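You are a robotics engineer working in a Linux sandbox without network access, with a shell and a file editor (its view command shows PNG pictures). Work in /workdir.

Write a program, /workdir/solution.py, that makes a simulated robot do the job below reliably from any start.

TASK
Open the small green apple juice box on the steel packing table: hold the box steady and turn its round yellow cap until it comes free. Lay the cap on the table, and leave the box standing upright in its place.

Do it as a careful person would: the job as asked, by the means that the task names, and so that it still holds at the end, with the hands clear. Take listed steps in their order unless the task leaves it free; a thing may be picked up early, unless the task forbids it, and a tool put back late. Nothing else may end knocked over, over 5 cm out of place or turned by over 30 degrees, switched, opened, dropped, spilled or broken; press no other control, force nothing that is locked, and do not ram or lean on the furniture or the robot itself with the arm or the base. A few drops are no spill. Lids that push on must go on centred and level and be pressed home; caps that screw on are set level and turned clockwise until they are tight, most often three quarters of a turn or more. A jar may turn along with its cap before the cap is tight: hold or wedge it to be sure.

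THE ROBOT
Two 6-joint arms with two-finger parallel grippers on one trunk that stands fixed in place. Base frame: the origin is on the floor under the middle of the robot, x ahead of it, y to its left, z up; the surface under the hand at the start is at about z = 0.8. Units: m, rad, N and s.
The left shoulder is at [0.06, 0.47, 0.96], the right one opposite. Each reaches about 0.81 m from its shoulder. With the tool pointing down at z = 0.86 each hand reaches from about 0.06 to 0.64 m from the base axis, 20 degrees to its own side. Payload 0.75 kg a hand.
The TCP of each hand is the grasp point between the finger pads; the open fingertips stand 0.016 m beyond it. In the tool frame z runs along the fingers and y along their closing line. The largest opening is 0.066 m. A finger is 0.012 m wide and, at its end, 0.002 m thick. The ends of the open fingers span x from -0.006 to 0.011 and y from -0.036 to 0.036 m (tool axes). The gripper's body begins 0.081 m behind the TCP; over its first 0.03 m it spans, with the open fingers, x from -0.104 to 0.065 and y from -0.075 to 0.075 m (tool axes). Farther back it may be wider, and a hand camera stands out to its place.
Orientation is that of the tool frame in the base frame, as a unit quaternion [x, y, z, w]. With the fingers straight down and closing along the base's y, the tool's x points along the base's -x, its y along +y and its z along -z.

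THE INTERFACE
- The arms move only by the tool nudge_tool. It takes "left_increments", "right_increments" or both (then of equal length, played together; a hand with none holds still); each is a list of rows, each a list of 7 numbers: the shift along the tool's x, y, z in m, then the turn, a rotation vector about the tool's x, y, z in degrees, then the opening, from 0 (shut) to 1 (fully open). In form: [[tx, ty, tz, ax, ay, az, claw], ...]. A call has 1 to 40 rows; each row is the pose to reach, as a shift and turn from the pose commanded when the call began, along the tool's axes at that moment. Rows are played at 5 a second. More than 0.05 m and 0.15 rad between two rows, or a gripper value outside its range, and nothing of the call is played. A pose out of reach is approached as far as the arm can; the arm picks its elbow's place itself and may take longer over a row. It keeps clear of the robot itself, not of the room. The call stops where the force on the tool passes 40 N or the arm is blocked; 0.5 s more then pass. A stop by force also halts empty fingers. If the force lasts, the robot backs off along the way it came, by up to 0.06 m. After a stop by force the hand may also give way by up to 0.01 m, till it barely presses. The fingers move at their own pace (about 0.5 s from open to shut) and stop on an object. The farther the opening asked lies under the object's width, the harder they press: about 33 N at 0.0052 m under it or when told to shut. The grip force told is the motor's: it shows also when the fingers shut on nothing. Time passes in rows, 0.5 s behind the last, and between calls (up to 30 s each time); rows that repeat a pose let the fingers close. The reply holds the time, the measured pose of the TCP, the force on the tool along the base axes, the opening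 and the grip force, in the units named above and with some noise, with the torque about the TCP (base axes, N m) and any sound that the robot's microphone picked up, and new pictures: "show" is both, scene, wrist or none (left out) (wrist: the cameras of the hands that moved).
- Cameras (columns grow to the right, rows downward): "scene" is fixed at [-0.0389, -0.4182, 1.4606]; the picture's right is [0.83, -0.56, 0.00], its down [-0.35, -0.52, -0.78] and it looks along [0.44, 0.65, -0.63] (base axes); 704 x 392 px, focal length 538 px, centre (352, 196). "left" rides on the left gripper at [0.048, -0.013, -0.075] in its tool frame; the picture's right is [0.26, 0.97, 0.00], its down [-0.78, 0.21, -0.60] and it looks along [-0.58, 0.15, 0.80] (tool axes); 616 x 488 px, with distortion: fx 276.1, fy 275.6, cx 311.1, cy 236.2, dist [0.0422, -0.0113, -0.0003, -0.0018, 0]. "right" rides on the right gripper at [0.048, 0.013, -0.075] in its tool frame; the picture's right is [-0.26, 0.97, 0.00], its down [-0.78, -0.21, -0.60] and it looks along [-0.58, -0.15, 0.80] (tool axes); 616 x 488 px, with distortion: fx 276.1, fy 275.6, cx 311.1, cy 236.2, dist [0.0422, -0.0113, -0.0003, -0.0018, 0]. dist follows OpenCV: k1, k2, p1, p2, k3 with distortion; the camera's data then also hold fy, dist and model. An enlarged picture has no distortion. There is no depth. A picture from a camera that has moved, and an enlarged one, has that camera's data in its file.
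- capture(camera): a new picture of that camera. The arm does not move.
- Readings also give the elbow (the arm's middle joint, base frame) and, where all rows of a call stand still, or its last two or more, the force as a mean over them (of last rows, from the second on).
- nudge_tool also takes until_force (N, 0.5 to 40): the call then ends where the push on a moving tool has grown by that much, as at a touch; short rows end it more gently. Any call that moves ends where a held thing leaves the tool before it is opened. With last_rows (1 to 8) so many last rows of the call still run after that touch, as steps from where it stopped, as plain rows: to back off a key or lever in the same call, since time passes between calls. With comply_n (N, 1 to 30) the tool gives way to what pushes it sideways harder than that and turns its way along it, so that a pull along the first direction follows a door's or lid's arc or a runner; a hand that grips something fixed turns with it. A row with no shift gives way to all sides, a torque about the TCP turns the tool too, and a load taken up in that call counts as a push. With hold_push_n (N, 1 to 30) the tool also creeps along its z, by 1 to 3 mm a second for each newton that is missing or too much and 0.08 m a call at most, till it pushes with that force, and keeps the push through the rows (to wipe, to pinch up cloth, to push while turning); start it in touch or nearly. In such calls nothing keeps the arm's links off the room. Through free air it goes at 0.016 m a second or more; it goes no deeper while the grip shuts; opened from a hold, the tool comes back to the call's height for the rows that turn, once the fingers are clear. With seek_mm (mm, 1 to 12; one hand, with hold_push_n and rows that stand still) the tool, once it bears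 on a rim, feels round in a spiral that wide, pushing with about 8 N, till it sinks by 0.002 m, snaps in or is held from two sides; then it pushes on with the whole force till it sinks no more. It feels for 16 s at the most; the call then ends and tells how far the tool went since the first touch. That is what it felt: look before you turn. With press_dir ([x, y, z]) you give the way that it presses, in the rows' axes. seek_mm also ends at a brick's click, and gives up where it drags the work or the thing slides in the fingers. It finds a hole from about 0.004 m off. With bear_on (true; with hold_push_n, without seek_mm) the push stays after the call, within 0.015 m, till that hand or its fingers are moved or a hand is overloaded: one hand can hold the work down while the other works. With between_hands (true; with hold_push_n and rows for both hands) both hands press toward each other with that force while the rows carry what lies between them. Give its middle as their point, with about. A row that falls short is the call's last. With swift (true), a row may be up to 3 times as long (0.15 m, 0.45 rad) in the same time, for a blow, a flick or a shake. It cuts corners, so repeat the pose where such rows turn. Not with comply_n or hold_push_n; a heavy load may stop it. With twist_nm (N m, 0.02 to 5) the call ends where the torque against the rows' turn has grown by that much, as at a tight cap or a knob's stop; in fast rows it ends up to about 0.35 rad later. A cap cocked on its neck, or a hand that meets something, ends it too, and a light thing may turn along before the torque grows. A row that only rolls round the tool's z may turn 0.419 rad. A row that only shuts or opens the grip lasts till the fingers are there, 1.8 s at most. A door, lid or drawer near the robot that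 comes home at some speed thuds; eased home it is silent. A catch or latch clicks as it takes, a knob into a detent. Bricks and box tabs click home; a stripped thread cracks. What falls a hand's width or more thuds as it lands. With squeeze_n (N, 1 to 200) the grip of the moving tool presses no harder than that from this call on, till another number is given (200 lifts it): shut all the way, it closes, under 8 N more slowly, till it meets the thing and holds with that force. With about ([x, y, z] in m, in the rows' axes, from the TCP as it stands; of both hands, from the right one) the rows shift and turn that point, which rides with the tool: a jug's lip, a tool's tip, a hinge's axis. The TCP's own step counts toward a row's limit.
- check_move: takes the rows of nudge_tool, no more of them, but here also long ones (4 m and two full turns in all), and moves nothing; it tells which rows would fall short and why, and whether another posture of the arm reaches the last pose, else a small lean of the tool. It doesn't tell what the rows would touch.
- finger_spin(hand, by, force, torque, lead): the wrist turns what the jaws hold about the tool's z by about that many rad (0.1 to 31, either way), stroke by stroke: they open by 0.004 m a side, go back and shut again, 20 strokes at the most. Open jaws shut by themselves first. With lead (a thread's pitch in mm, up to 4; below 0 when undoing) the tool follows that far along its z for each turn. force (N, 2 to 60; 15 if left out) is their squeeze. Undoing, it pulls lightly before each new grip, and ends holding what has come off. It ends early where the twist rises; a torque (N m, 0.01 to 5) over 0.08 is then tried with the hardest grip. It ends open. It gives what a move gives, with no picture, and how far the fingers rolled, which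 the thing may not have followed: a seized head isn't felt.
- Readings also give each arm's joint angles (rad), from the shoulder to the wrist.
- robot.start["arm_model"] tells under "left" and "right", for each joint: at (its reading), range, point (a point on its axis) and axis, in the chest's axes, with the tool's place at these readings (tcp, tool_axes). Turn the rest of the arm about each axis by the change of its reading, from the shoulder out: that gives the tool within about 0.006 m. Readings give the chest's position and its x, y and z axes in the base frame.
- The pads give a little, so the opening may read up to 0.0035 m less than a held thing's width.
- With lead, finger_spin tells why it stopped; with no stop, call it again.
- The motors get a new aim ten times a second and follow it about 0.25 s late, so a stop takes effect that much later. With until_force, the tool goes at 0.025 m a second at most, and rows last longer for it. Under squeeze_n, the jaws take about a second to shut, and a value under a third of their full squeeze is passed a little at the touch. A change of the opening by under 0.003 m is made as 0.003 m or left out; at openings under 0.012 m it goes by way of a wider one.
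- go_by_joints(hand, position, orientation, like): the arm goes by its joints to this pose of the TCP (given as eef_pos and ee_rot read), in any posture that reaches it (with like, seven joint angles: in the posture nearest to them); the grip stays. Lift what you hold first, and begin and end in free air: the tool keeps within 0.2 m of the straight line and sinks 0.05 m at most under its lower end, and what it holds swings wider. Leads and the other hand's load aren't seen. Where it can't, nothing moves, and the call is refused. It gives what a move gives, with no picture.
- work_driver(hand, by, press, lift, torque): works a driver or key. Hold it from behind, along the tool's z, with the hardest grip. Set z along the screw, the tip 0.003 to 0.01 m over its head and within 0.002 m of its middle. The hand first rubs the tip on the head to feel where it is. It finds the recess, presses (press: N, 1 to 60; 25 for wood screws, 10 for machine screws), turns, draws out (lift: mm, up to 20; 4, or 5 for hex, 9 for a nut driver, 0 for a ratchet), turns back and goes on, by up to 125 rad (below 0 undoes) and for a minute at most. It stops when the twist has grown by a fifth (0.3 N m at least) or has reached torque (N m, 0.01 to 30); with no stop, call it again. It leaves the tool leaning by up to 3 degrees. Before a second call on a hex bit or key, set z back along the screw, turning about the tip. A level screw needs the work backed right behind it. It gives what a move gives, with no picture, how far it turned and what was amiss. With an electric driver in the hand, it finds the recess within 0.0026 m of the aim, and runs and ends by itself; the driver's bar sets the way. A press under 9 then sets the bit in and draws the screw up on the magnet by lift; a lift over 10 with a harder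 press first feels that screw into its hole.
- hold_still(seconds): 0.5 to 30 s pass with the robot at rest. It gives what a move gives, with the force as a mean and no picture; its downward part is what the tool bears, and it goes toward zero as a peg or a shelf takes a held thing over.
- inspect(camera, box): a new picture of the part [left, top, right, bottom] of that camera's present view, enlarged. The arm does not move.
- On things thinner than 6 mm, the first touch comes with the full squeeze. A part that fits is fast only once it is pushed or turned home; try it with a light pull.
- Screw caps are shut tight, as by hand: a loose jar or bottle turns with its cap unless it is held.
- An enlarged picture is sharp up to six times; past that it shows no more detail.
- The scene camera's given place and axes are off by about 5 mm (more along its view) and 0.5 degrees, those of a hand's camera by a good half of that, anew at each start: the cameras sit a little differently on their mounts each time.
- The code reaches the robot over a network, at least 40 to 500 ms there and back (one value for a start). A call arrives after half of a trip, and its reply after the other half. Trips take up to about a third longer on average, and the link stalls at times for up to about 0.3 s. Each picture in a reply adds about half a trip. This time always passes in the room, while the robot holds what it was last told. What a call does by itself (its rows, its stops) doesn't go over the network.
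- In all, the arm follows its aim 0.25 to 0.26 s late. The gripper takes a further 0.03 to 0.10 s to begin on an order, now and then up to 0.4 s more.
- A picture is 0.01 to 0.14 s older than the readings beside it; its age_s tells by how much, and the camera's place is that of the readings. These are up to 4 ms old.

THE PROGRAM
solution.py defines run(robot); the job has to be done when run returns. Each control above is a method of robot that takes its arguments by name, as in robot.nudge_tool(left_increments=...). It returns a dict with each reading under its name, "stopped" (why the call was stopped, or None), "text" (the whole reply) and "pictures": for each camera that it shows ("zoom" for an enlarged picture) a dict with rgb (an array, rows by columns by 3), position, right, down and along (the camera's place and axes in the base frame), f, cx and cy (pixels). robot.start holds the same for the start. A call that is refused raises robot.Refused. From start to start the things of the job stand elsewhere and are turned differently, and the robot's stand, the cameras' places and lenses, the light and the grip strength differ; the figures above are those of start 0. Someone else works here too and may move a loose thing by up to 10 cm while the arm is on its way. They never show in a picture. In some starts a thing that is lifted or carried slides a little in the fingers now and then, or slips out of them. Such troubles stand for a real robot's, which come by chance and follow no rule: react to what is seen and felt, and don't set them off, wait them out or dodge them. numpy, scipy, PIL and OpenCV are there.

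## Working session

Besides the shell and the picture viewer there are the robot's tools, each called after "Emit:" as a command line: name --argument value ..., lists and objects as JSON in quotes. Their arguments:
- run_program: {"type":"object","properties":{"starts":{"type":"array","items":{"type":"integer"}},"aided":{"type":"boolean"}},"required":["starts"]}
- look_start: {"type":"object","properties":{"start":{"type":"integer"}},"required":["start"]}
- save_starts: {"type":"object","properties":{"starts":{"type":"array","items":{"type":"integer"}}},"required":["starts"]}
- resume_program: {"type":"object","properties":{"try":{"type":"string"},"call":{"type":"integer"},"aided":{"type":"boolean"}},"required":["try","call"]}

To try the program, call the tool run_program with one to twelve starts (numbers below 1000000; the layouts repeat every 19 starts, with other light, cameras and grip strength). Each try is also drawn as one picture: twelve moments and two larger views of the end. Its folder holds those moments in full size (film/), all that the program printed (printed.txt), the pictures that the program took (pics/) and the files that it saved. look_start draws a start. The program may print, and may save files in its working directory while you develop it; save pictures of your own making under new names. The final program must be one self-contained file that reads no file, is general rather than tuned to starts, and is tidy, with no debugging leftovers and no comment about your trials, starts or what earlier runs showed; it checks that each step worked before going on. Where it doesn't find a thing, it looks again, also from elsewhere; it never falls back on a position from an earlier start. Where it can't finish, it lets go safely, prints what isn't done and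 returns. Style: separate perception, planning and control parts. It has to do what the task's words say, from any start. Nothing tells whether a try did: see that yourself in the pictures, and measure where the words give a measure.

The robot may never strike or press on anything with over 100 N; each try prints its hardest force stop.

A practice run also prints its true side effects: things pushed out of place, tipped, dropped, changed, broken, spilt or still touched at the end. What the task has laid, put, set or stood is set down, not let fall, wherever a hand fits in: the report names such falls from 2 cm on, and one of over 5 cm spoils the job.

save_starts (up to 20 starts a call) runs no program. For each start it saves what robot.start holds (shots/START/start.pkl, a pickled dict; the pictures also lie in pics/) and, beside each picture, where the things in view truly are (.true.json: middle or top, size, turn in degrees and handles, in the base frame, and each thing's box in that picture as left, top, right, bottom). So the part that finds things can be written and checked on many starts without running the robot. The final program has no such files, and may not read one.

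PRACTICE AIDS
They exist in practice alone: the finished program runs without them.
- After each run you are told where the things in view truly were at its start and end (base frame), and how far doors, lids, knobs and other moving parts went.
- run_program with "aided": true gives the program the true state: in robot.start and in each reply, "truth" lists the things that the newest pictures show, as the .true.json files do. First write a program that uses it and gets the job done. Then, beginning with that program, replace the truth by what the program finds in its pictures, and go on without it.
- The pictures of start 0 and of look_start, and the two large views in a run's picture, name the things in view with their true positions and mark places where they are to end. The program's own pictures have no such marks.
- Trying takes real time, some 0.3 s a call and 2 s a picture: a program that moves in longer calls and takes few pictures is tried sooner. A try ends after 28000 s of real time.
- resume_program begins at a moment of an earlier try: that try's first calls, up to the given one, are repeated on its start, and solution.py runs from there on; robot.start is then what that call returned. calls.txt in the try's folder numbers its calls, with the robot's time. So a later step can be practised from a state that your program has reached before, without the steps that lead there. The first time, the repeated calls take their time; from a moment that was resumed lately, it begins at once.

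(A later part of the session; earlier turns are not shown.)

```bash
cd /workdir/dev; cat a_*.py b_*.py
```

```text
"""Open the green apple juice box.

One hand holds the box by its sides while the other unscrews the cap from above and lays it on the
table. The arms' readings are only roughly true, so each hand steers by what its own camera sees.
"""

from contextlib import suppress
from dataclasses import dataclass, replace

import cv2
import numpy as np
from scipy.ndimage import map_coordinates
from scipy.spatial.transform import Rotation

SIDES = ("left", "right")
UP = np.array([0.0, 0.0, 1.0])
TABLE_Z = 0.80

FULL_OPENING = 0.066
FINGERTIP = 0.016

BOX_HALF = np.array([0.024, 0.019])
BOX_HEIGHT = 0.1053
CAP_RADIUS = 0.0136
CAP_BOTTOM = 0.110
CAP_TOP = 0.121
CAP_MIDDLE = (CAP_BOTTOM + CAP_TOP) / 2


class Unfinished(Exception):
    """A step could not be done."""


def unit(vector):
    return vector / np.linalg.norm(vector)


def turn(rotation_vector):
    return Rotation.from_rotvec(rotation_vector).as_matrix()


def turn_of(matrix):
    return Rotation.from_matrix(matrix).as_rotvec()


def wrapped(angle, period=2 * np.pi):
    return (angle + period / 2) % period - period / 2


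def bearing(vector):
    return np.arctan2(vector[1], vector[0])


def level(angle):
    """The horizontal unit vector with this bearing."""
    return np.array([np.cos(angle), np.sin(angle), 0.0])


@dataclass(frozen=True)
class Pose:
    """A position, and axes as the columns of a matrix, in the base frame."""

    position: np.ndarray
    axes: np.ndarray

    @property
    def yaw(self):
        return bearing(self.axes[:, 0])

    def at(self, local):
        return self.position + np.asarray(local) @ self.axes.T

    def local(self, point):
        return (np.asarray(point) - self.position) @ self.axes

    def shifted(self, shift):
        return Pose(self.position + shift, self.axes)

    def moved(self, twist, pivot=(0.0, 0.0, 0.0)):
        """Shifted by twist[:3] and turned by twist[3:] about a point given in its own axes."""
        axes = turn(twist[3:]) @ self.axes
        return Pose(self.at(pivot) + twist[:3] - axes @ pivot, axes)

    def twist_to(self, other):
        return np.r_[other.position - self.position, turn_of(other.axes @ self.axes.T)]

    def carries(self, inner):
        """The base-frame pose of something given in this pose's axes."""
        return Pose(self.at(inner.position), self.axes @ inner.axes)

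    def sees(self, other):
        """Another pose, expressed in this pose's axes."""
        return Pose(self.local(other.position), self.axes.T @ other.axes)


def upright(position, yaw=0.0):
    return Pose(np.asarray(position, float), turn(yaw * UP))


# ----------------------------------------------------------------------------------------------
# Perception
# ----------------------------------------------------------------------------------------------

GREEN, YELLOW, RED, PLAIN = (255, 0, 0), (0, 255, 0), (0, 0, 220), (0, 0, 0)
EDGE_GREEN, LETTERED_YELLOW = (160, 0, 0), (0, 50, 0)
BOX_MIDDLE = np.array([0.0, 0.0, 0.08])


def ramp(value, zero, one):
    return np.clip((value - zero) / (one - zero), 0, 1)


def colour_classes(rgb):
    """How green, how yellow and how red each pixel is, from 0 to 1."""
    r, g, b = np.moveaxis(rgb.astype(np.float32) + 6, 2, 0)
    hue, strength = (g - b) / np.maximum(r - b, 1), (r - b) / r
    green = ramp((g - np.maximum(r, b)) / g, 0.08, 0.28)
    overexposed = ramp(np.minimum(r, g), 240, 258)
    yellow = ramp(strength * (1 + 0.7 * overexposed), 0.25, 0.5) * ramp(hue, 0.56, 0.68) * ramp(hue, 1.3, 1.1)
    red = ramp(strength, 0.2, 0.4) * ramp(hue, 0.4, 0.2)
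    return np.dstack([green, yellow, red]).astype(np.float32)


def blurred(image, sigma):
    return cv2.GaussianBlur(image, (0, 0), sigma)


def ring(radius, z):
    angles = np.linspace(0, 2 * np.pi, 40, endpoint=False)
    return np.column_stack([radius * np.cos(angles), radius * np.sin(angles), np.full(40, z)])


def rectangle(half_x, half_y, z):
    return np.array([[half_x, half_y, z], [-half_x, half_y, z], [-half_x, -half_y, z], [half_x, -half_y, z]])


CAP_SOLID = np.vstack([ring(CAP_RADIUS, CAP_BOTTOM), ring(0.013, 0.1192), ring(0.0115, CAP_TOP)])


@dataclass(frozen=True)
class Camera:
    """A picture with its camera's pose and lens, and the solids known to block its view."""

    rgb: np.ndarray
    pose: Pose
    focal: np.ndarray
    centre: np.ndarray
    distortion: np.ndarray
    blockers: tuple = ()

    @staticmethod
    def of(picture):
        axes = np.column_stack([picture["right"], picture["down"], picture["along"]])
        return Camera(
            picture["rgb"],
            Pose(np.array(picture["position"], float), turn(turn_of(axes))),
            np.array([picture["f"], picture.get("fy", picture["f"])]),
            np.array([picture["cx"], picture["cy"]]) - 0.5,
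            np.array(picture.get("dist", np.zeros(5)), float),
        )

    @property
    def size(self):
        return np.array(self.rgb.shape[1::-1])

    def project(self, points):
        local = self.pose.local(points)
        x, y = np.moveaxis(local[..., :2] / np.maximum(local[..., 2:], 1e-3), -1, 0)
        k1, k2, p1, p2 = self.distortion[:4]
        r2 = np.minimum(x * x + y * y, 2.5)
        gain = 1 + k1 * r2 + k2 * r2 * r2
        u = x * gain + 2 * p1 * x * y + p2 * (r2 + 2 * x * x)
        v = y * gain + 2 * p2 * x * y + p1 * (r2 + 2 * y * y)
        return np.stack([u, v], -1) * self.focal + self.centre

    def at_height(self, pixel, z):
        """Where a pixel's ray meets a level plane, or None."""
        ideal = ((np.asarray(pixel, float) - self.centre) / self.focal).reshape(1, 1, 2)
        ray = self.pose.axes @ np.r_[cv2.undistortPoints(ideal, np.eye(3), self.distortion).ravel(), 1.0]
        if ray[2] > -0.05 or self.pose.position[2] < z:
            return None
        return self.pose.position + ray * (z - self.pose.position[2]) / ray[2]

    def outline(self, solids):
        """A mask of the pixels that these convex solids cover."""
        mask = np.zeros(self.rgb.shape[:2], np.uint8)
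        for solid in solids:
            cv2.fillPoly(mask, [cv2.convexHull(self.project(solid).clip(-1e4, 1e4).astype(np.int32))], 1)
        return mask

    def sample(self, image, points):
        """The image's values at a grid of points, and which of the points are in the picture."""
        pixels = self.project(points).clip(-1e4, 1e4).astype(np.float32)
        inside = np.all((pixels >= 0) & (pixels <= self.size - 1), axis=-1)
        return cv2.remap(image, pixels, None, cv2.INTER_LINEAR), inside


class BoxModel:
    """The juice box as flat coloured patches; origin under its middle, x along its wide faces."""

    def __init__(self, capped=True, cap_lift=0.0):
        self.top = np.vstack([rectangle(0.0221, 0.0169, z) for z in (BOX_HEIGHT, BOX_HEIGHT - 0.001)])
        self.ears = [
            np.array([[x, -0.016, BOX_HEIGHT], [x, 0.016, BOX_HEIGHT], [x, 0, BOX_HEIGHT - 0.0155]])
            for x in (0.0235, -0.0235)
        ]
        self.collar = ring(0.0163, 0.1065)
        if capped:
            self.spout = CAP_SOLID + cap_lift * UP, YELLOW
        else:
            self.spout = np.vstack([ring(0.011, 0.1065), ring(0.011, 0.118)]), PLAIN
        heights = np.linspace(0.0024, BOX_HEIGHT, 9)
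        self.body = np.vstack([self._wall(k, u, heights) for k in range(4) for u in (-1, -0.5, 0, 0.5)])
        self.faces = [(level(k * np.pi / 2), self._wall(k, 0, BOX_HEIGHT / 2), self._print(k)) for k in range(4)]

    @staticmethod
    def _wall(face, across, z):
        """Points on one of the four slightly bulging walls; across runs from -1 to 1."""
        across, z = np.broadcast_arrays(np.asarray(across, float), np.asarray(z, float))
        swell = np.abs(np.sin(np.pi * z / BOX_HEIGHT)) ** 0.7
        half_x, half_y, pillow = 0.0207 + 0.0018 * swell, 0.0155, swell * (1 - across**2)
        if face % 2:
            points = np.stack([-across * half_x, half_y + 0.0021 * pillow, z], -1)
        else:
            points = np.stack([half_x + 0.0003 * pillow, across * half_y, z], -1)
        return points * ([1, 1, 1] if face < 2 else [-1, -1, 1])

    def _band(self, face, half, low, high):
        z, across = np.linspace(low, high, 9), np.linspace(-half, half, 5)[1:-1]
        edges = (-half, z), (across, high), (half, z[::-1]), (across[::-1], low)
        return np.vstack([self._wall(face, *edge) for edge in edges])

    def _print(self, face):
        ground = self._band(face, 1, 0.0024, BOX_HEIGHT), GREEN
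        if face % 2 == 0:
            return [ground, (self._band(face, 0.985, 0.004, 0.0969), PLAIN)]
        apple = ring(1, 0)
        return [
            ground,
            (self._band(face, 0.99, 0.0473, 0.0782), YELLOW),
            (self._band(face, 0.88, 0.0585, 0.0692), LETTERED_YELLOW),
            (self._wall(face, 0.76 * apple[:, 0], 0.0237 + 0.0188 * apple[:, 1]), RED),
        ]

    def layers(self, eye):
        """(points, colour, washed out by glare at a grazing view) from back to front."""
        lid = [(self.top, GREEN, False), (self.collar, PLAIN, False), (*self.spout, False)]
        height = eye[2] - BOX_HEIGHT
        layers = [] if height > 0 else lid[::-1]
        layers.append((self.body, EDGE_GREEN, height > 1.5 * np.hypot(*eye[:2])))
        layers += [(ear, GREEN, False) for ear in self.ears]
        for normal, middle, patches in self.faces:
            facing = normal @ unit(eye - middle)
            if facing > 0:
                layers += [(points, colour, facing < 0.3) for points, colour in patches]
        layers += [(ear, GREEN, False) for ear in self.ears if (eye[0] - ear[0, 0]) * ear[0, 0] > 0]
        return layers + lid if height > 0 else layers


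CAPPED_BOX, OPEN_BOX = BoxModel(True), BoxModel(False)


class Window:
    """An undistorted cut-out of a picture round a box pose, in which drawings of the box are compared."""

    def __init__(self, camera, box, pixels, margin):
        eye = camera.pose.position
        corners = box.at(np.vstack([rectangle(*BOX_HALF, 0), rectangle(*BOX_HALF, CAP_TOP)]))
        along = unit(box.at(BOX_MIDDLE) - eye)
        right = unit(np.cross(along, box.axes[:, 2]))
        self.pose = Pose(eye, np.column_stack([right, np.cross(along, right), along]))
        flat = self._flat(corners).clip(-1.5, 1.5)
        span = np.sqrt(np.prod(np.ptp(flat, axis=0)))
        low, high = flat.min(0) - margin * span, flat.max(0) + margin * span
        self.focal = pixels / np.sqrt(np.prod(high - low))
        self.size = 4 * np.ceil((high - low) * self.focal / 4).astype(int)
        self.low = low
        grid = np.dstack(np.meshgrid(*(np.arange(2 * n) + 0.5 for n in self.size))) / (2 * self.focal) + low
        self.rgb, inside = camera.sample(
            blurred(camera.rgb, 0.6), self.pose.at(np.dstack([grid, np.ones(grid.shape[:2])]))
        )
        self.colours = colour_classes(self.rgb)
        hidden = self._paint([(solid, (255, 0, 0)) for solid in camera.blockers], 2, 1)[..., 0]
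        self.visible = inside * (1 - hidden)

    def _flat(self, points):
        local = self.pose.local(points)
        return local[:, :2] / np.maximum(local[:, 2:], 0.005)

    def _shrunk(self, image, scale):
        return cv2.resize(image, [int(n * scale) for n in self.size], interpolation=cv2.INTER_AREA)

    def _paint(self, solids, scale, fine=4):
        width, height = (self.size * scale * fine).astype(int)
        canvas = np.zeros((height, width, 3), np.uint8)
        for points, colour in solids:
            pixels = (self._flat(points) - self.low) * self.focal * scale * fine - 0.5
            cv2.fillPoly(canvas, [cv2.convexHull(np.round(16 * pixels).astype(np.int32))], colour, shift=4)
        return self._shrunk(canvas, scale).astype(np.float32) / 255

    def seen(self, scale):
        return self._shrunk(self.colours, scale)

    def drawn(self, model, box, scale):
        layers = model.layers(box.local(self.pose.position))
        return self._paint([(box.at(points), colour) for points, colour, _ in layers], scale)

    def in_view(self, scale):
        return self._shrunk(self.visible, scale)

    def unglared(self, model, box, scale):
        layers = model.layers(box.local(self.pose.position))
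        glare = self._paint([(box.at(points), (255 * int(washed), 0, 0)) for points, _, washed in layers], scale)
        return 1 - cv2.dilate(glare[..., 0], np.ones((3, 3)))

    def weights(self, model, box, scale):
        return (self.in_view(scale) * self.unglared(model, box, scale))[..., None]

    def pixel_size(self, box, scale):
        return self.pose.local(box.at(BOX_MIDDLE))[2] / (self.focal * scale)

    def yellow_share(self, solid):
        """Which share of a solid's outline is yellow, as far as it is in view."""
        shown = self._paint([(solid, (255, 0, 0))], 1)[..., 0] * self.in_view(1)
        return (shown * self.seen(1)[..., 1]).sum() / (shown.sum() + 1e-6)


@dataclass(frozen=True)
class Sighting:
    """A fitted box pose; match is 1 where drawing and picture agree fully, 0 where not at all."""

    pose: Pose
    match: float
    window: Window

    @property
    def good(self):
        return self.match > 0.7

    @property
    def capped(self):
        return self.window.yellow_share(self.pose.at(CAP_SOLID)) > 0.4


def best_placement(camera, model, guesses, margin):
    """The guess, slid sideways in the picture, whose drawing covers the seen colours best."""
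    window = Window(camera, guesses[0], 110 * (1 + margin), margin)
    in_view = window.in_view(0.5)
    seen = blurred(window.seen(0.5) * in_view[..., None], 1.2)
    scored = []
    for guess in guesses:
        drawn = window.drawn(model, guess, 0.5) * window.unglared(model, guess, 0.5)[..., None]
        drawn = blurred(drawn, 1.2)
        x, y, width, height = cv2.boundingRect((drawn.max(2) > 0.02).astype(np.uint8))
        if width == 0:
            continue
        drawn = drawn[y : y + height, x : x + width]
        gain = 2.5 * cv2.matchTemplate(seen, drawn, cv2.TM_CCORR)
        gain -= cv2.matchTemplate(in_view, (drawn**2).sum(2), cv2.TM_CCORR)
        _, score, _, corner = cv2.minMaxLoc(gain)
        shift = window.pose.axes[:, :2] @ np.subtract(corner, (x, y)) * window.pixel_size(guess, 0.5)
        scored.append((score, guess.shifted(shift)))
    return max(scored, key=lambda item: item[0])[1] if scored else guesses[0]


def fit_box(camera, model, box, expected, spread):
    """Refine a box pose, coarse to fine; spread tells how far it may stray from the expected one."""
    for margin, scale in ((0.3, 0.25), (0.2, 0.5), (0.15, 1.0)):
        window = Window(camera, box, 160, margin)
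        seen, weights = window.seen(scale), window.weights(model, box, scale)
        steps = 0.7 * window.pixel_size(box, scale) * np.array([1, 1, 1, 25, 25, 40])

        def misfit(pose):
            return blurred((window.drawn(model, pose, scale) - seen) * weights, 1.0).ravel()

        for _ in range(8):
            error = misfit(box)
            slopes = np.column_stack(
                [misfit(box.moved(d, BOX_MIDDLE)) - misfit(box.moved(-d, BOX_MIDDLE)) for d in np.diag(steps)]
            ) / (2 * steps)
            trusted = slopes / (1 + (error[:, None] / 0.5) ** 2)
            stray = expected.twist_to(box)
            stray[:3] = box.at(BOX_MIDDLE) - expected.at(BOX_MIDDLE)
            normal = trusted.T @ slopes + np.diag(spread**-2.0 + 0.003 / steps**2)
            change = -np.linalg.solve(normal, trusted.T @ error + stray / spread**2)
            change /= max(1.0, np.abs(change / steps).max() / 8)
            box = box.moved(change, BOX_MIDDLE)
            if np.abs(change / steps).max() < 0.1:
                break
    whole = blurred(window.drawn(model, box, 1) * window.unglared(model, box, 1)[..., None], 1.5)
    drawn, seen = blurred(window.drawn(model, box, 1) * weights, 1.5), blurred(seen * weights, 1.5)
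    seen *= cv2.dilate((whole.max(2) > 0.02).astype(np.uint8), np.ones((9, 9)))[..., None]
    match = (drawn * seen).sum() / np.sqrt((drawn**2).sum() * (seen**2).sum() + 1e-6)
    shown = drawn.sum() / (whole.sum() + 1e-6)
    return Sighting(box, float(match * min(1.0, shown / 0.5)), window)


def within_work_area(point):
    return 0.1 < point[0] < 0.72 and abs(point[1]) < 0.7


def box_candidates(camera):
    """Places on the table under green patches that have yellow close by, the likeliest first."""
    colours = colour_classes(blurred(camera.rgb, 0.7))
    painted = ((colours[..., 0] > 0.5) | (colours[..., 1] > 0.7)).astype(np.uint8)
    count, labels, _, middles = cv2.connectedComponentsWithStats(cv2.dilate(painted, np.ones((7, 7))))
    green, yellow = (np.bincount(labels.ravel(), colours[..., k].ravel(), count) for k in (0, 1))
    places = []
    for k in 1 + np.argsort(-(green * yellow)[1:]):
        point = camera.at_height(middles[k], TABLE_Z + BOX_MIDDLE[2])
        if green[k] > 12 and point is not None and within_work_area(point):
            places.append(point - BOX_MIDDLE)
    return places[:3]


@dataclass(frozen=True)
class LooseCap:
    """The cap on the table, flat or on its rim; size and misfit compare its outline with the drawn one."""

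    place: np.ndarray
    axis: np.ndarray
    size: float
    misfit: float

    @property
    def flat(self):
        return self.axis[2] > 0.5

    @property
    def good(self):
        return 0.8 < self.size < 1.25 and self.misfit < 0.06


def fit_cap(camera, outline):
    """The cap whose widths in all directions fit an outline best, or None if that isn't over the table."""
    directions = ring(1, 0)[:, :2]
    centre = 2 * (outline @ directions.T).max(0) @ directions / len(directions)
    widths, fits = np.ptp(outline @ directions.T, axis=0) + 1, []
    for axis in (UP, *map(level, np.radians(np.arange(0, 180, 5)))):
        height = CAP_TOP - CAP_MIDDLE if axis is UP else CAP_RADIUS
        middle = camera.at_height(centre, TABLE_Z + height)
        if middle is None or not within_work_area(middle):
            return None
        solid = Pose(middle, turn(np.pi / 2 * np.cross(UP, axis))).at(CAP_SOLID - CAP_MIDDLE * UP)
        ratios = widths / np.ptp(camera.project(solid) @ directions.T, axis=0)
        fits.append(LooseCap(middle - height * UP, axis, ratios.mean(), ratios.std() / ratios.mean()))
    return min(fits, key=lambda cap: cap.misfit - 0.025 * cap.flat)


def loose_caps(camera):
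    """A cap fitted to each yellow patch that is roughly of a cap's size."""
    yellow = colour_classes(blurred(camera.rgb, 0.7))[..., 1] > 0.35
    mask = cv2.morphologyEx(yellow.astype(np.uint8), cv2.MORPH_OPEN, np.ones((3, 3)))
    outlines = cv2.findContours(mask, cv2.RETR_EXTERNAL, cv2.CHAIN_APPROX_SIMPLE)[0]
    caps = [fit_cap(camera, outline[:, 0]) for outline in outlines if cv2.contourArea(outline) > 30]
    return [cap for cap in caps if cap is not None and 0.6 < cap.size < 1.4]


def clutter(camera, place, radius=0.045):
    """How unlike bare steel the table looks round a place: about 0 where it is bare, 1 and more where not."""
    line = np.arange(-radius, radius, 0.0015)
    offsets = np.dstack([*np.meshgrid(line, line), np.zeros((len(line), len(line)))])
    patch, inside = camera.sample(blurred(camera.rgb.astype(np.float32), 0.8), place + offsets)
    hidden, _ = camera.sample(cv2.dilate(camera.outline(camera.blockers), np.ones((15, 15))), place + offsets)
    near = np.linalg.norm(offsets, axis=2) < radius
    shown = near & (cv2.erode((inside & (hidden == 0)).astype(np.uint8), np.ones((9, 9))) > 0)
    if shown.sum() < 0.2 * near.sum():
        return 1.0
    light = np.log(patch + 25)
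    edges = np.abs(blurred(light, 0.8) - blurred(light, 1.8)).max(2)
    return np.percentile(edges[shown], 98) / 0.05 + 0.7 * (1 - shown.sum() / near.sum())


def fingertip_outline(opening):
    """Points along the outline of both fingertips as a hand camera sees it, with their directions."""
    points, directions = [], []
    for side in (1, -1):
        heel = np.array([-0.0018, side * opening / 2, FINGERTIP])
        toe = np.array([0.008, side * opening / 2, FINGERTIP])
        back = toe + [0, side * 0.0016, 0]
        edges = (heel + [-0.0043, 0, -0.025], heel), (heel, toe), (back, back + [0.004, side * 0.009, -0.02])
        for first, last in edges:
            points.append(first + np.linspace(0.08, 0.92, 12)[:, None] * (last - first))
            directions.append(np.tile(side * (last - first), (12, 1)))
    return np.vstack(points), np.vstack(directions)


def finger_solids(opening):
    """Generous hulls of the two fingers, in tool axes."""
    sections = (FINGERTIP + 0.001, -0.003, 0.009, 0.003), (-0.04, -0.013, 0.021, 0.028)
    return [
        np.array([[x, side * (opening / 2 + y), z] for z, *xs, thick in sections for x in xs for y in (-0.001, thick)])
        for side in (1, -1)
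    ]


def mount_error(camera, opening):
    """How far a hand camera (posed in tool axes) sits from its stated place, and how sure that is."""
    points, directions = fingertip_outline(opening)
    tangents = camera.project(points + 0.01 * directions) - camera.project(points)
    outward = (tangents / np.linalg.norm(tangents, axis=1, keepdims=True))[:, ::-1] * [1, -1]
    light = np.log(blurred(camera.rgb.astype(np.float32).mean(2), 0.8) + 15)
    error = np.zeros(3)
    for span, count, width in ((0.01, 21, 2.5), (0.0015, 11, 1.2), (0.0004, 9, 1.2)):
        line = np.linspace(-span, span, count)
        trials = error + np.stack(np.meshgrid(line, line, line), -1).reshape(-1, 3)
        pixels = camera.project(points - trials[:, None])
        outer, inner = (
            map_coordinates(light, (pixels + way * width * outward).T[::-1], order=1, mode="nearest") for way in (1, -1)
        )
        contrast = np.tanh((outer - inner) / 0.6).mean(0)
        error = trials[contrast.argmax()]
    return error, contrast.max()
```

```bash
cd /workdir/dev; cat c_eyes.py d_plan.py
```

```text
class Eyes:
    """Takes pictures and finds things in them. A hand's camera gives places as that hand reads them."""

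    ON_TABLE = np.array([1, 1, 1e-4, 1e-3, 1e-3, 1])
    NEAR_TABLE = np.array([1, 1, 0.01, 0.03, 0.03, 1])

    def __init__(self, robot, arms):
        self.robot, self.arms = robot, arms
        self.mounts = {}
        for side, arm in arms.items():
            camera = Camera.of(robot.start["pictures"][side])
            self.mounts[side], _ = mount_error(replace(camera, pose=arm.pose.sees(camera.pose)), arm.width)
            print("mount", side, self.mounts[side] * 1e3, _)  # DBG

    def _camera(self, name, picture):
        camera = Camera.of(picture)
        if name == "scene":
            return camera
        tool, width = self.arms[name].pose, self.arms[name].width
        fingers = tuple(tool.at(solid) for solid in finger_solids(width))
        return replace(camera, pose=camera.pose.shifted(tool.axes @ self.mounts[name]), blockers=fingers)

    def view(self, name):
        return self._camera(name, self.robot.capture(camera=name)["pictures"][name])

    def close_view(self, name, view, point, radius):
        """An enlarged picture round a point, or the plain view where that would gain nothing."""
        middle = view.project(point)
        half = radius * view.focal[0] / max(view.pose.local(point)[2], 1e-3)
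        low, high = np.maximum(middle - half, 0), np.minimum(middle + half, view.size)
        if np.min(high - low) < 12 or half > view.size[1] / 2:
            return view
        reply = self.robot.inspect(camera=name, box=[int(edge) for edge in (*low, *high)])
        return self._camera(name, reply["pictures"]["zoom"])

    def _fit_anew(self, camera, model, place, spread):
        box = upright(place)
        for margin in (0.6, 0.25):
            guesses = [upright(box.position, yaw) for yaw in np.radians(np.arange(0, 180, 15))]
            guess = best_placement(camera, model, guesses, margin)
            middle = camera.at_height(camera.project(guess.at(BOX_MIDDLE)), TABLE_Z + BOX_MIDDLE[2])
            box = guess if middle is None else Pose(middle - BOX_MIDDLE, guess.axes)
        return fit_box(camera, model, box, box, spread)

    def search(self, name, models=(CAPPED_BOX,)):
        """Look for the box anywhere in a camera's view."""
        view = self.view(name)
        spread = self.ON_TABLE if name == "scene" else self.NEAR_TABLE

        def best_of(camera, places):
            found = [self._fit_anew(camera, model, place, spread) for place in places for model in models]
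            return max(found, key=lambda sighting: sighting.match, default=None)

        best = best_of(view, box_candidates(view))
        if best is not None:
            best = best_of(self.close_view(name, view, best.pose.at(BOX_MIDDLE), 0.11), [best.pose.position])
        if best is not None: report("search %s capped %s" % (name, best.capped), best, CAPPED_BOX if best.capped else OPEN_BOX)  # DBG
        return best if best is not None and best.good else None

    def track(self, name, expected, slack):
        """Look for the box within slack of where it is expected."""
        view = self.view(name)
        ray = unit(expected.at(BOX_MIDDLE) - view.pose.position)
        guesses = [expected.shifted(depth * slack * ray) for depth in (0, -0.5, 0.5, -1, 1)]
        guess = best_placement(view, CAPPED_BOX, guesses, 0.2 + slack / 0.07)
        sighting = fit_box(view, CAPPED_BOX, guess, expected, np.r_[[slack] * 3, 0.03, 0.03, 0.015])
        report("track " + name, sighting, CAPPED_BOX, expected)  # DBG
        return sighting if sighting.good else None

    def study_top(self, name, expected, model, hidden=()):
        """Fit the box's top precisely, in an enlarged picture from above."""
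        view = self.close_view(name, self.view(name), expected.at(BOX_HEIGHT * UP), 0.055)
        view = replace(view, blockers=(*view.blockers, *hidden))
        guess = best_placement(view, model, [expected], 0.4)
        sighting = fit_box(view, model, guess, expected, np.array([0.02, 0.02, 0.02, 0.04, 0.04, 0.2]))
        report("top " + name, sighting, model, expected)  # DBG
        return sighting if sighting.good else None

    def find_cap(self, name, near, radius):
        """Look for the loose cap on the table within a radius of a place, the nearest patches first."""
        view = self.view(name)
        patches = sorted(loose_caps(view), key=lambda cap: np.linalg.norm(cap.place - near))
        snap("cap " + name, view.rgb); print("patches", name, [(c.place * 1e3, round(float(c.size), 2), round(float(c.misfit), 3)) for c in patches], "near", near * 1e3)  # DBG
        for patch in patches[:4]:
            if np.linalg.norm(patch.place - near) < radius:
                close = self.close_view(name, view, patch.place + 0.01 * UP, 0.04)
                for cap in loose_caps(close):
                    snap("cap %.2f %.3f %d" % (cap.size, cap.misfit, cap.flat), close.rgb); print("cap", cap.place * 1e3, cap.axis, "size %.2f misfit %.3f" % (cap.size, cap.misfit))  # DBG
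                    if cap.good and np.linalg.norm(cap.place - patch.place) < 0.02:
                        return cap
        return None
# ----------------------------------------------------------------------------------------------
# Planning
# ----------------------------------------------------------------------------------------------

HOLD_HEIGHT = 0.070
HOLD_SHORT = 0.005
HOLD_TILT = np.radians(6)
LOOK_BACK = 0.15
SWING_HEIGHT = 0.19

CAP_IN_HAND = np.array([0.001, 0.0, FINGERTIP - 0.0025])
HELD_CAP_HULL = np.vstack([ring(CAP_RADIUS + 0.003, z) for z in (0.004, 0.024)])
OVER_BOX = CAP_MIDDLE + 0.035
STROKE = np.radians(120)
THREAD_TURN = np.radians(270)
THREAD_LIFT = 0.003
LEAN = np.radians(40)

HAND_SPHERES = np.array(
    [
        [0.003, 0.02, -0.01, 0.02],
        [0.003, -0.02, -0.01, 0.02],
        [0.003, 0.03, -0.055, 0.03],
        [0.003, -0.03, -0.055, 0.03],
        [0.0, 0.05, -0.1, 0.028],
        [0.0, -0.05, -0.1, 0.028],
        [0.048, 0.0, -0.08, 0.025],
        [-0.08, 0.0, -0.115, 0.04],
        [0.0, 0.0, -0.14, 0.05],
        [0.0, 0.0, -0.21, 0.05],
    ]
)
BOX_SPHERES = np.array([[0.0, 0.0, z, 0.03] for z in (0.02, 0.05, 0.08, 0.095)])


class Kinematics:
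    """One arm's chain of joints."""

    def __init__(self, start, side):
        model = start["arm_model"][side]
        chest = Pose(np.array(start["chest position"]), np.array(start["chest axes"]).T)
        self.angles, self.limits = np.array(model["at"]), np.array(model["range"])
        self.points, self.axes = chest.at(model["point"]), np.array(model["axis"]) @ chest.axes.T
        self.tool = chest.carries(Pose(np.array(model["tcp"]), turn(turn_of(np.array(model["tool_axes"]).T))))
        self.shoulder = self.points[1]

    def forward(self, angles):
        """The tool's pose, and its twist for a turn of each joint."""
        link, points, axes = Pose(np.zeros(3), np.eye(3)), [], []
        for point, axis, angle in zip(self.points, self.axes, angles - self.angles):
            points.append(link.at(point))
            axes.append(link.axes @ axis)
            swing = cv2.Rodrigues(axis * angle)[0]
            link = link.carries(Pose(point - swing @ point, swing))
        tool = link.carries(self.tool)
        return tool, np.vstack([np.cross(axes, tool.position - points).T, np.transpose(axes)])

    def inverse(self, pose, seed):
        """The joint angles near the seed that reach a pose, or None."""
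        angles, weights = np.array(seed, float), np.array([1, 1, 1, 0.2, 0.2, 0.2])
        for _ in range(60):
            tool, jacobian = self.forward(angles)
            error, jacobian = tool.twist_to(pose) * weights, jacobian * weights[:, None]
            if np.linalg.norm(error) < 2e-4:
                return angles
            change = jacobian.T @ np.linalg.solve(jacobian @ jacobian.T + 1e-4 * np.eye(6), error)
            angles = np.clip(angles + change / max(1.0, np.abs(change).max() / 0.4), *self.limits.T)
        return None

    def from_the_side(self, pose):
        return self.inverse(pose, [self.angles[0], 0.5, 0, 2, 0, -0.7, 0])

    def from_above(self, pose):
        return self.inverse(pose, np.r_[self.angles[:6], 0.0])

    def outward(self, point):
        return bearing(point - self.shoulder)

    def distance(self, point):
        return np.hypot(*(point - self.shoulder)[:2])


def pointing(heading, tilt):
    """Tool axes with the fingers along a bearing, tilted down, and closing level."""
    along = np.cos(tilt) * level(heading) - np.sin(tilt) * UP
    under = -np.sin(tilt) * level(heading) - np.cos(tilt) * UP
    return np.column_stack([under, np.cross(along, under), along])


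def square_to(box, heading):
    """The heading nearest to the given one that is square to a face, in the box's axes."""
    return np.round((heading - box.yaw) / (np.pi / 2)) * np.pi / 2


def hold_pose(box, heading, back=0.0):
    """The holding hand on the box, or drawn back from there: higher, and tilted to keep the box in view."""
    square = square_to(box, heading)
    position = (HOLD_HEIGHT + 0.05 * back + 2.5 * back**2) * UP - (HOLD_SHORT + back) * level(square)
    return box.carries(Pose(position, pointing(square, HOLD_TILT + 1.5 * back)))


def cap_pose(ground, heading, height, lean=0.0):
    """A hand that points down, or leans back, placed for a cap whose middle is this high over a pose's origin."""
    axes = pointing(heading - ground.yaw, np.pi / 2 - lean)
    return ground.carries(Pose(height * UP - axes @ CAP_IN_HAND, axes))


def clearance(pose, spheres, other_pose, other_spheres):
    gaps = np.linalg.norm(pose.at(spheres[:, :3])[:, None] - other_pose.at(other_spheres[:, :3]), axis=2)
    return (gaps - spheres[:, 3:] - other_spheres[:, 3]).min()


@dataclass(frozen=True)
class Plan:
    """Who holds and who turns, the holder's heading, and its shift of a box that the turner cannot reach."""

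    holder: str
    turner: str
    heading: float
    shift: np.ndarray


def shift_into_reach(box, kinematics):
    """The shortest shift toward an arm after which its hand can hover over the cap, or None."""
    outward = kinematics.outward(box.position)
    for length in np.arange(0, 0.13, 0.025):
        shift = -length * level(outward)
        if kinematics.from_above(cap_pose(box.shifted(shift), outward, OVER_BOX)) is not None:
            return shift
    return None


def hold_plans(box, kinematics):
    """Feasible plans, the best first: the nearer arm turns, the other comes from the near side, its wrist straight."""
    ranked = []
    for holder, turner in (SIDES, SIDES[::-1]):
        shift = shift_into_reach(box, kinematics[turner])
        if shift is None:
            continue
        for heading in wrapped(box.yaw + np.arange(4) * np.pi / 2):
            aside = abs(wrapped(heading - 0.9 * kinematics[holder].outward(box.position)))
            look = hold_pose(box, heading, LOOK_BACK)
            poses = look, hold_pose(box, heading), hold_pose(box.shifted(shift), heading)
            if aside < 1.3 and all(kinematics[holder].from_the_side(pose) is not None for pose in poses):
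                cost = aside + 8 * kinematics[turner].distance(box.position) + 4 * max(0.0, look.position[0] - 0.38)
                ranked.append((cost + 20 * np.linalg.norm(shift), Plan(holder, turner, heading, shift)))
    return [plan for _, plan in sorted(ranked, key=lambda item: item[0])]


def stroke_start(box, plan, kinematics):
    """The turning hand's heading as a stroke begins; half way through, its camera faces the holder."""
    outward = kinematics.outward(box.position)
    room = kinematics.limits[6, 1] - 0.25 - STROKE / 2
    return outward + np.clip(wrapped(plan.heading + np.pi - outward), -room, room) - STROKE / 2


def free_heading(place, lean, obstacles, margin, kinematics, axis=None):
    """A heading for a hand at a cap on the table that clears the (pose, spheres) obstacles, or None.

    For a cap on its rim, only the two headings along its axis will do.
    """
    outward = kinematics.outward(place)
    headings = outward + np.radians(np.arange(0, 360, 20)) if axis is None else bearing(axis) + np.array([0, np.pi])
    for heading in sorted(headings, key=lambda heading: abs(wrapped(heading - outward))):
        low, high = (cap_pose(upright(place), heading, height, lean) for height in (0.005, OVER_BOX))
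        if all(clearance(low, HAND_SPHERES, *obstacle) > margin for obstacle in obstacles):
            if all(kinematics.from_above(pose) is not None for pose in (low, high)):
                return heading
    return None


def cap_places(box, kinematics, view):
    """Places for the cap on an arm's side of the box; first those that look bare and are close by."""
    side, ranked = np.sign(kinematics.shoulder[1]), []
    for x in (0.31, 0.35, 0.39):
        for aside in (0.14, 0.17, 0.21, 0.25):
            place = np.array([x, box.position[1] + side * aside, TABLE_Z])
            ranked.append((clutter(view, place) + 4 * aside + 4 * abs(x - 0.35), place))
    return [place for _, place in sorted(ranked, key=lambda item: item[0])]
```

```bash
cd /workdir/dev; cat e_arm.py dbg.py
```

```text
# ----------------------------------------------------------------------------------------------
# Control
# ----------------------------------------------------------------------------------------------


class Link:
    """Sends orders to the robot and keeps its latest readings."""

    def __init__(self, robot):
        self.robot, self.readings = robot, robot.start

    def order(self, control, **arguments):
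        self.readings = getattr(self.robot, control)(**arguments)
        return self.readings


class Arm:
    """One arm. Its joints stick short of their aim, so the commanded pose is kept apart from the read one."""

    SHOULDER = 1
    FRICTION_LAG = np.array([0.0035, 0.017, 0.0, 0.007, 0.005, 0.006, 0.004])
    USUAL_SAG = np.array([0.0, -0.015, 0.0, -0.003, 0.0, 0.0, 0.0])

    def __init__(self, link, side):
        self.link, self.side = link, side
        self.kinematics = Kinematics(link.readings, side)
        self.rest = self.aim = self.pose
        self.opening = 1.0
        self.sag = self.USUAL_SAG

    def _reading(self, name):
        return np.array(self.link.readings[f"{self.side}_{name}"])

    @property
    def pose(self):
        return Pose(self._reading("eef_pos"), Rotation.from_quat(self._reading("ee_rot")).as_matrix())

    @property
    def angles(self):
        return self._reading("joint angles")

    @property
    def width(self):
        return float(self._reading("gripper_width"))

    @property
    def height(self):
        return self.pose.position[2]

    @property
    def upward_force(self):
        return self._reading("wrist_force")[2]

    def _play(self, path, **options):
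        """Play poses as rows; False if the call was stopped or fell short."""
        local = [self.aim.sees(pose) for pose in path]
        rows = [np.r_[pose.position, np.degrees(turn_of(pose.axes)), self.opening].tolist() for pose in local]
        reply = self.link.order("nudge_tool", **{f"{self.side}_increments": rows}, **options)
        done = not reply["stopped"] and "out of reach" not in reply["text"]
        self.aim = path[-1] if done else self.pose
        return done

    def command(self, aim, step=0.025):
        """Move the commanded pose along a straight line; False if that ended early."""
        first, twist = self.aim, self.aim.twist_to(aim)
        count = int(max(np.linalg.norm(twist[:3]) / step, np.linalg.norm(twist[3:]) / 0.13)) + 1
        path = [first.moved(twist * k / count) for k in range(1, count + 1)]
        return all(self._play(path[k : k + 40]) for k in range(0, count, 40))

    def _joint_change(self, pose):
        """How far each joint has to turn from the read pose to another one, or None."""
        now, then = (self.kinematics.inverse(end, self.angles) for end in (self.pose, pose))
        return None if now is None or then is None else then - now

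    def _aim_for(self, target):
        """The command that should bring the read pose to the target, given the friction in each joint."""
        wanted, lag = self._joint_change(target), self._joint_change(self.aim)
        if wanted is None or lag is None:
            return target
        jacobian = self.kinematics.forward(self.angles + wanted)[1]
        stand_in = self._sparing_shoulder(jacobian, wanted[self.SHOULDER])
        way = np.sign(wanted + stand_in)
        lead = self.sag + way * np.clip(way * (lag - self.sag), self.FRICTION_LAG, 1.3 * self.FRICTION_LAG)
        return target.moved(jacobian @ (stand_in + np.where(np.abs(wanted + stand_in) > 0.0015, lead, lag)))

    def _sparing_shoulder(self, jacobian, wanted):
        """The shoulder sticks most, so for a small turn the other joints stand in and the tool leans a little."""
        others = jacobian * np.array([1, 1, 1, 0.02, 0.02, 0.02])[:, None]
        missing = others[:, self.SHOULDER] * wanted
        others[:, self.SHOULDER] = 0
        change = np.linalg.pinv(others, rcond=1e-3) @ missing
        change[self.SHOULDER] = -wanted
        return change if np.linalg.norm(jacobian[3:] @ change) < 0.022 else np.zeros(7)

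    def _learn_sag(self, before):
        """A joint that has just moved lags by its friction; what lag remains is its sag under the arm's weight."""
        moved, lag = self.angles - before, self._joint_change(self.aim)
        if lag is not None:
            sag = np.clip(lag - np.sign(moved) * self.FRICTION_LAG, self.USUAL_SAG - 0.015, self.USUAL_SAG + 0.015)
            self.sag = self.sag + np.where(np.abs(moved) > 0.008, 0.7, 0.0) * (sag - self.sag)

    def reach(self, target, tolerance=0.025, step=0.025):
        """Go to a pose, correcting until the read position is within the tolerance; False if it stays well off."""
        stops = 0
        for _ in range(5):
            before = self.angles
            if self.command(self._aim_for(target), step):
                self._learn_sag(before)
            else:
                stops += 1
            if self.is_at(target, tolerance) or stops == 3:
                break
        return self.is_at(target, 2.5 * tolerance)

    def is_at(self, target, tolerance):
        error = self.pose.twist_to(target)
        return np.linalg.norm(error[:3]) < tolerance and np.linalg.norm(error[3:]) < 0.025 + 8 * tolerance

    def relax(self, shift=(0.0, 0.0, 0.0)):
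        """Just carry the arm's weight where it is; a shift makes it press that way."""
        jacobian = self.kinematics.forward(self.angles)[1]
        return self.command(self.pose.moved(jacobian @ self.sag).shifted(shift))

    def travel(self, target, tolerance=0.025):
        """Go straight to a pose that points down, rolling the way round for which the wrist has room."""
        angles = self.kinematics.from_above(target.shifted(-0.04 * level(self.kinematics.outward(target.position))))
        if angles is not None and abs(angles[6] - self.angles[6]) > 2.0:
            halfway = self.kinematics.forward((self.angles + angles) / 2)[0]
            self.command(Pose((self.aim.position + target.position) / 2, halfway.axes))
        return self.reach(target, tolerance)

    def rise_to(self, height):
        return self.height > height - 0.015 or self.reach(self.pose.shifted((height - self.height) * UP))

    def touch_down(self):
        """Sink in small steps until the hand bears on something; False if it never does or loses what it holds."""
        free, width, stalled = self.upward_force, self.width, 0
        for _ in range(50):
            height = self.height
            self.command(self.aim.shifted(-0.004 * UP))
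            stalled = stalled + 1 if height - self.height < 0.0015 else 0
            if self.width < width - 0.005:
                return False
            if stalled and self.upward_force > max(free, 6) + 6 or stalled > 3:
                self.relax()
                return True
        return False

    def roll(self, angle):
        """Turn the wrist anticlockwise as seen from behind the hand, and tell how far it went."""
        first, done = self.pose, 0.0
        for _ in range(4):
            self.relax(-0.002 * UP)
            through = self.command(self.aim.moved(np.r_[0, 0, 0, (done - angle) * self.aim.axes[:, 2]]))
            done = -turn_of(first.sees(self.pose).axes)[2]
            if through:
                break
        return done

    def swing_to(self, target, angles):
        """Go by the joints, which may change the arm's posture; False if the robot refuses."""
        try:
            reply = self.link.order(
                "go_by_joints",
                hand=self.side,
                position=target.position.tolist(),
                orientation=Rotation.from_matrix(target.axes).as_quat().tolist(),
                like=angles.tolist(),
            )
        except self.link.robot.Refused as refusal:
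            print("refused", refusal)  # DBG
            return False
        self.aim = self.pose if reply["stopped"] else target
        return not reply["stopped"]

    def go_home(self):
        """Rise over the box's height and return to the pose in which the arm began."""
        if self.is_at(self.rest, 0.03):
            return True
        if self.pose.axes[2, 2] < -0.6:
            self.rise_to(TABLE_Z + OVER_BOX + FINGERTIP)
            return self.travel(self.rest)
        self.rise_to(TABLE_Z + SWING_HEIGHT)
        return self.swing_to(self.rest, self.kinematics.angles)

    def open(self, width=FULL_OPENING):
        self.opening = width / FULL_OPENING
        self._play([self.aim] * 2)

    def grip(self, force):
        """Shut the fingers with a limited force and tell the width they hold."""
        self.opening = 0.0
        self._play([self.aim] * 3, squeeze_n=force)
        return self.width
import pickle, time as _time
np.set_printoptions(precision=1, suppress=True, linewidth=220)
LOG = []
import builtins
_out = open('debug.txt', 'w')
def print(*a, **k):
    builtins.print(*a, file=_out, flush=True)
    if a and isinstance(a[0], str) and a[0].startswith(('Done', 'Not done', 'Note')): builtins.print(*a)
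SHOTS = []
class Spy:
    def __init__(s, robot):
        s.r = robot; s.start = robot.start; s.Refused = robot.Refused; LOG.append(('start', {}, robot.start)); s.show_truth(robot.start)
    def show_truth(s, rep):
        t = [x for x in rep.get('truth', []) if x['name'] in ('juice box', 'lid') and x['centre'][0] < 0.8]
        line = ' '.join('%s %s yaw %s tilt %s' % (x['name'], x['centre'], x.get('yaw'), x.get('tilt')) for x in t)
        if t and line != getattr(s, 'line', None): print('      TRUTH', line); s.line = line
    def __getattr__(s, name):
        def call(**kw):
            rep = getattr(s.r, name)(**kw); LOG.append((name, kw, rep))
            if 'left_eef_pos' in rep:
                h = kw.get('hand') or ('left' if 'left_increments' in kw else 'right')
                opts = {k: v for k, v in kw.items() if not k.endswith('increments') and k not in ('hand', 'position', 'orientation', 'like')}
                rows = kw.get(h + '_increments', [])
                extra = [l for l in rep['text'].split('\n') if 'joints allow' not in l and not l.startswith(('stops so far', 'time', 'left_', 'right_', 'chest', 'truth'))]
                print('   #%d t%.1f %s %s n%d %s p%s F%s M%s w%.1f g%.0f q6 %.2f %s' % (len(LOG) - 1, rep['time'], name[:5], h[0], len(rows), opts or '', np.array(rep[h + '_eef_pos']) * 1e3, np.array(rep[h + '_wrist_force']), rep[h + '_moment'], rep[h + '_gripper_width'] * 1e3, rep[h + '_grip_force'], rep[h + '_joint angles'][6], ' | '.join(extra)[:400]))
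            s.show_truth(rep)
            return rep
        return call
def snap(tag, im):
    im = cv2.resize(im, None, fx=260 / im.shape[0], fy=260 / im.shape[0], interpolation=cv2.INTER_AREA)[:, :400].copy()
    cv2.putText(im, '%d %s' % (len(LOG) - 1, tag), (2, 12), cv2.FONT_HERSHEY_SIMPLEX, 0.42, (255, 0, 255), 1); SHOTS.append(im)
def report(tag, s, model, expected=None):
    d = '' if expected is None else 'moved %s deg %s' % ((s.pose.at(BOX_MIDDLE) - expected.at(BOX_MIDDLE)) * 1e3, np.degrees(expected.twist_to(s.pose)[3:]))
    print('%s #%d: mid %s yaw %.1f lean %s match %.2f %s' % (tag, len(LOG) - 1, s.pose.at(BOX_MIDDLE) * 1e3, np.degrees(bearing(s.pose.axes[:, 0])), np.degrees(s.pose.axes[:2, 2]), s.match, d))
    w = s.window; im = w.rgb.copy(); r = w.drawn(model, s.pose, 2)
    im[w.visible < .5] //= 2
    im[cv2.morphologyEx(r, cv2.MORPH_GRADIENT, np.ones((2, 2))).max(2) > 0.4] = (255, 0, 255)
    snap('%s %.2f' % (tag, s.match), im)
def finish():
    pickle.dump(LOG, open('log.pkl', 'wb'))
    rows = [[]]
    for im in SHOTS:
        if sum(i.shape[1] for i in rows[-1]) + im.shape[1] > 1500: rows.append([])
        rows[-1].append(im[:260])
    if SHOTS:
        m = np.zeros((260 * len(rows), 1500, 3), np.uint8)
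        for k, r in enumerate(rows):
            x = np.hstack(r); m[260 * k:260 * k + x.shape[0], :x.shape[1]] = x
        cv2.imwrite('sheet.png', m[..., ::-1])
_run = run
def run(robot):
    try: _run(Spy(robot))
    finally: finish()
```

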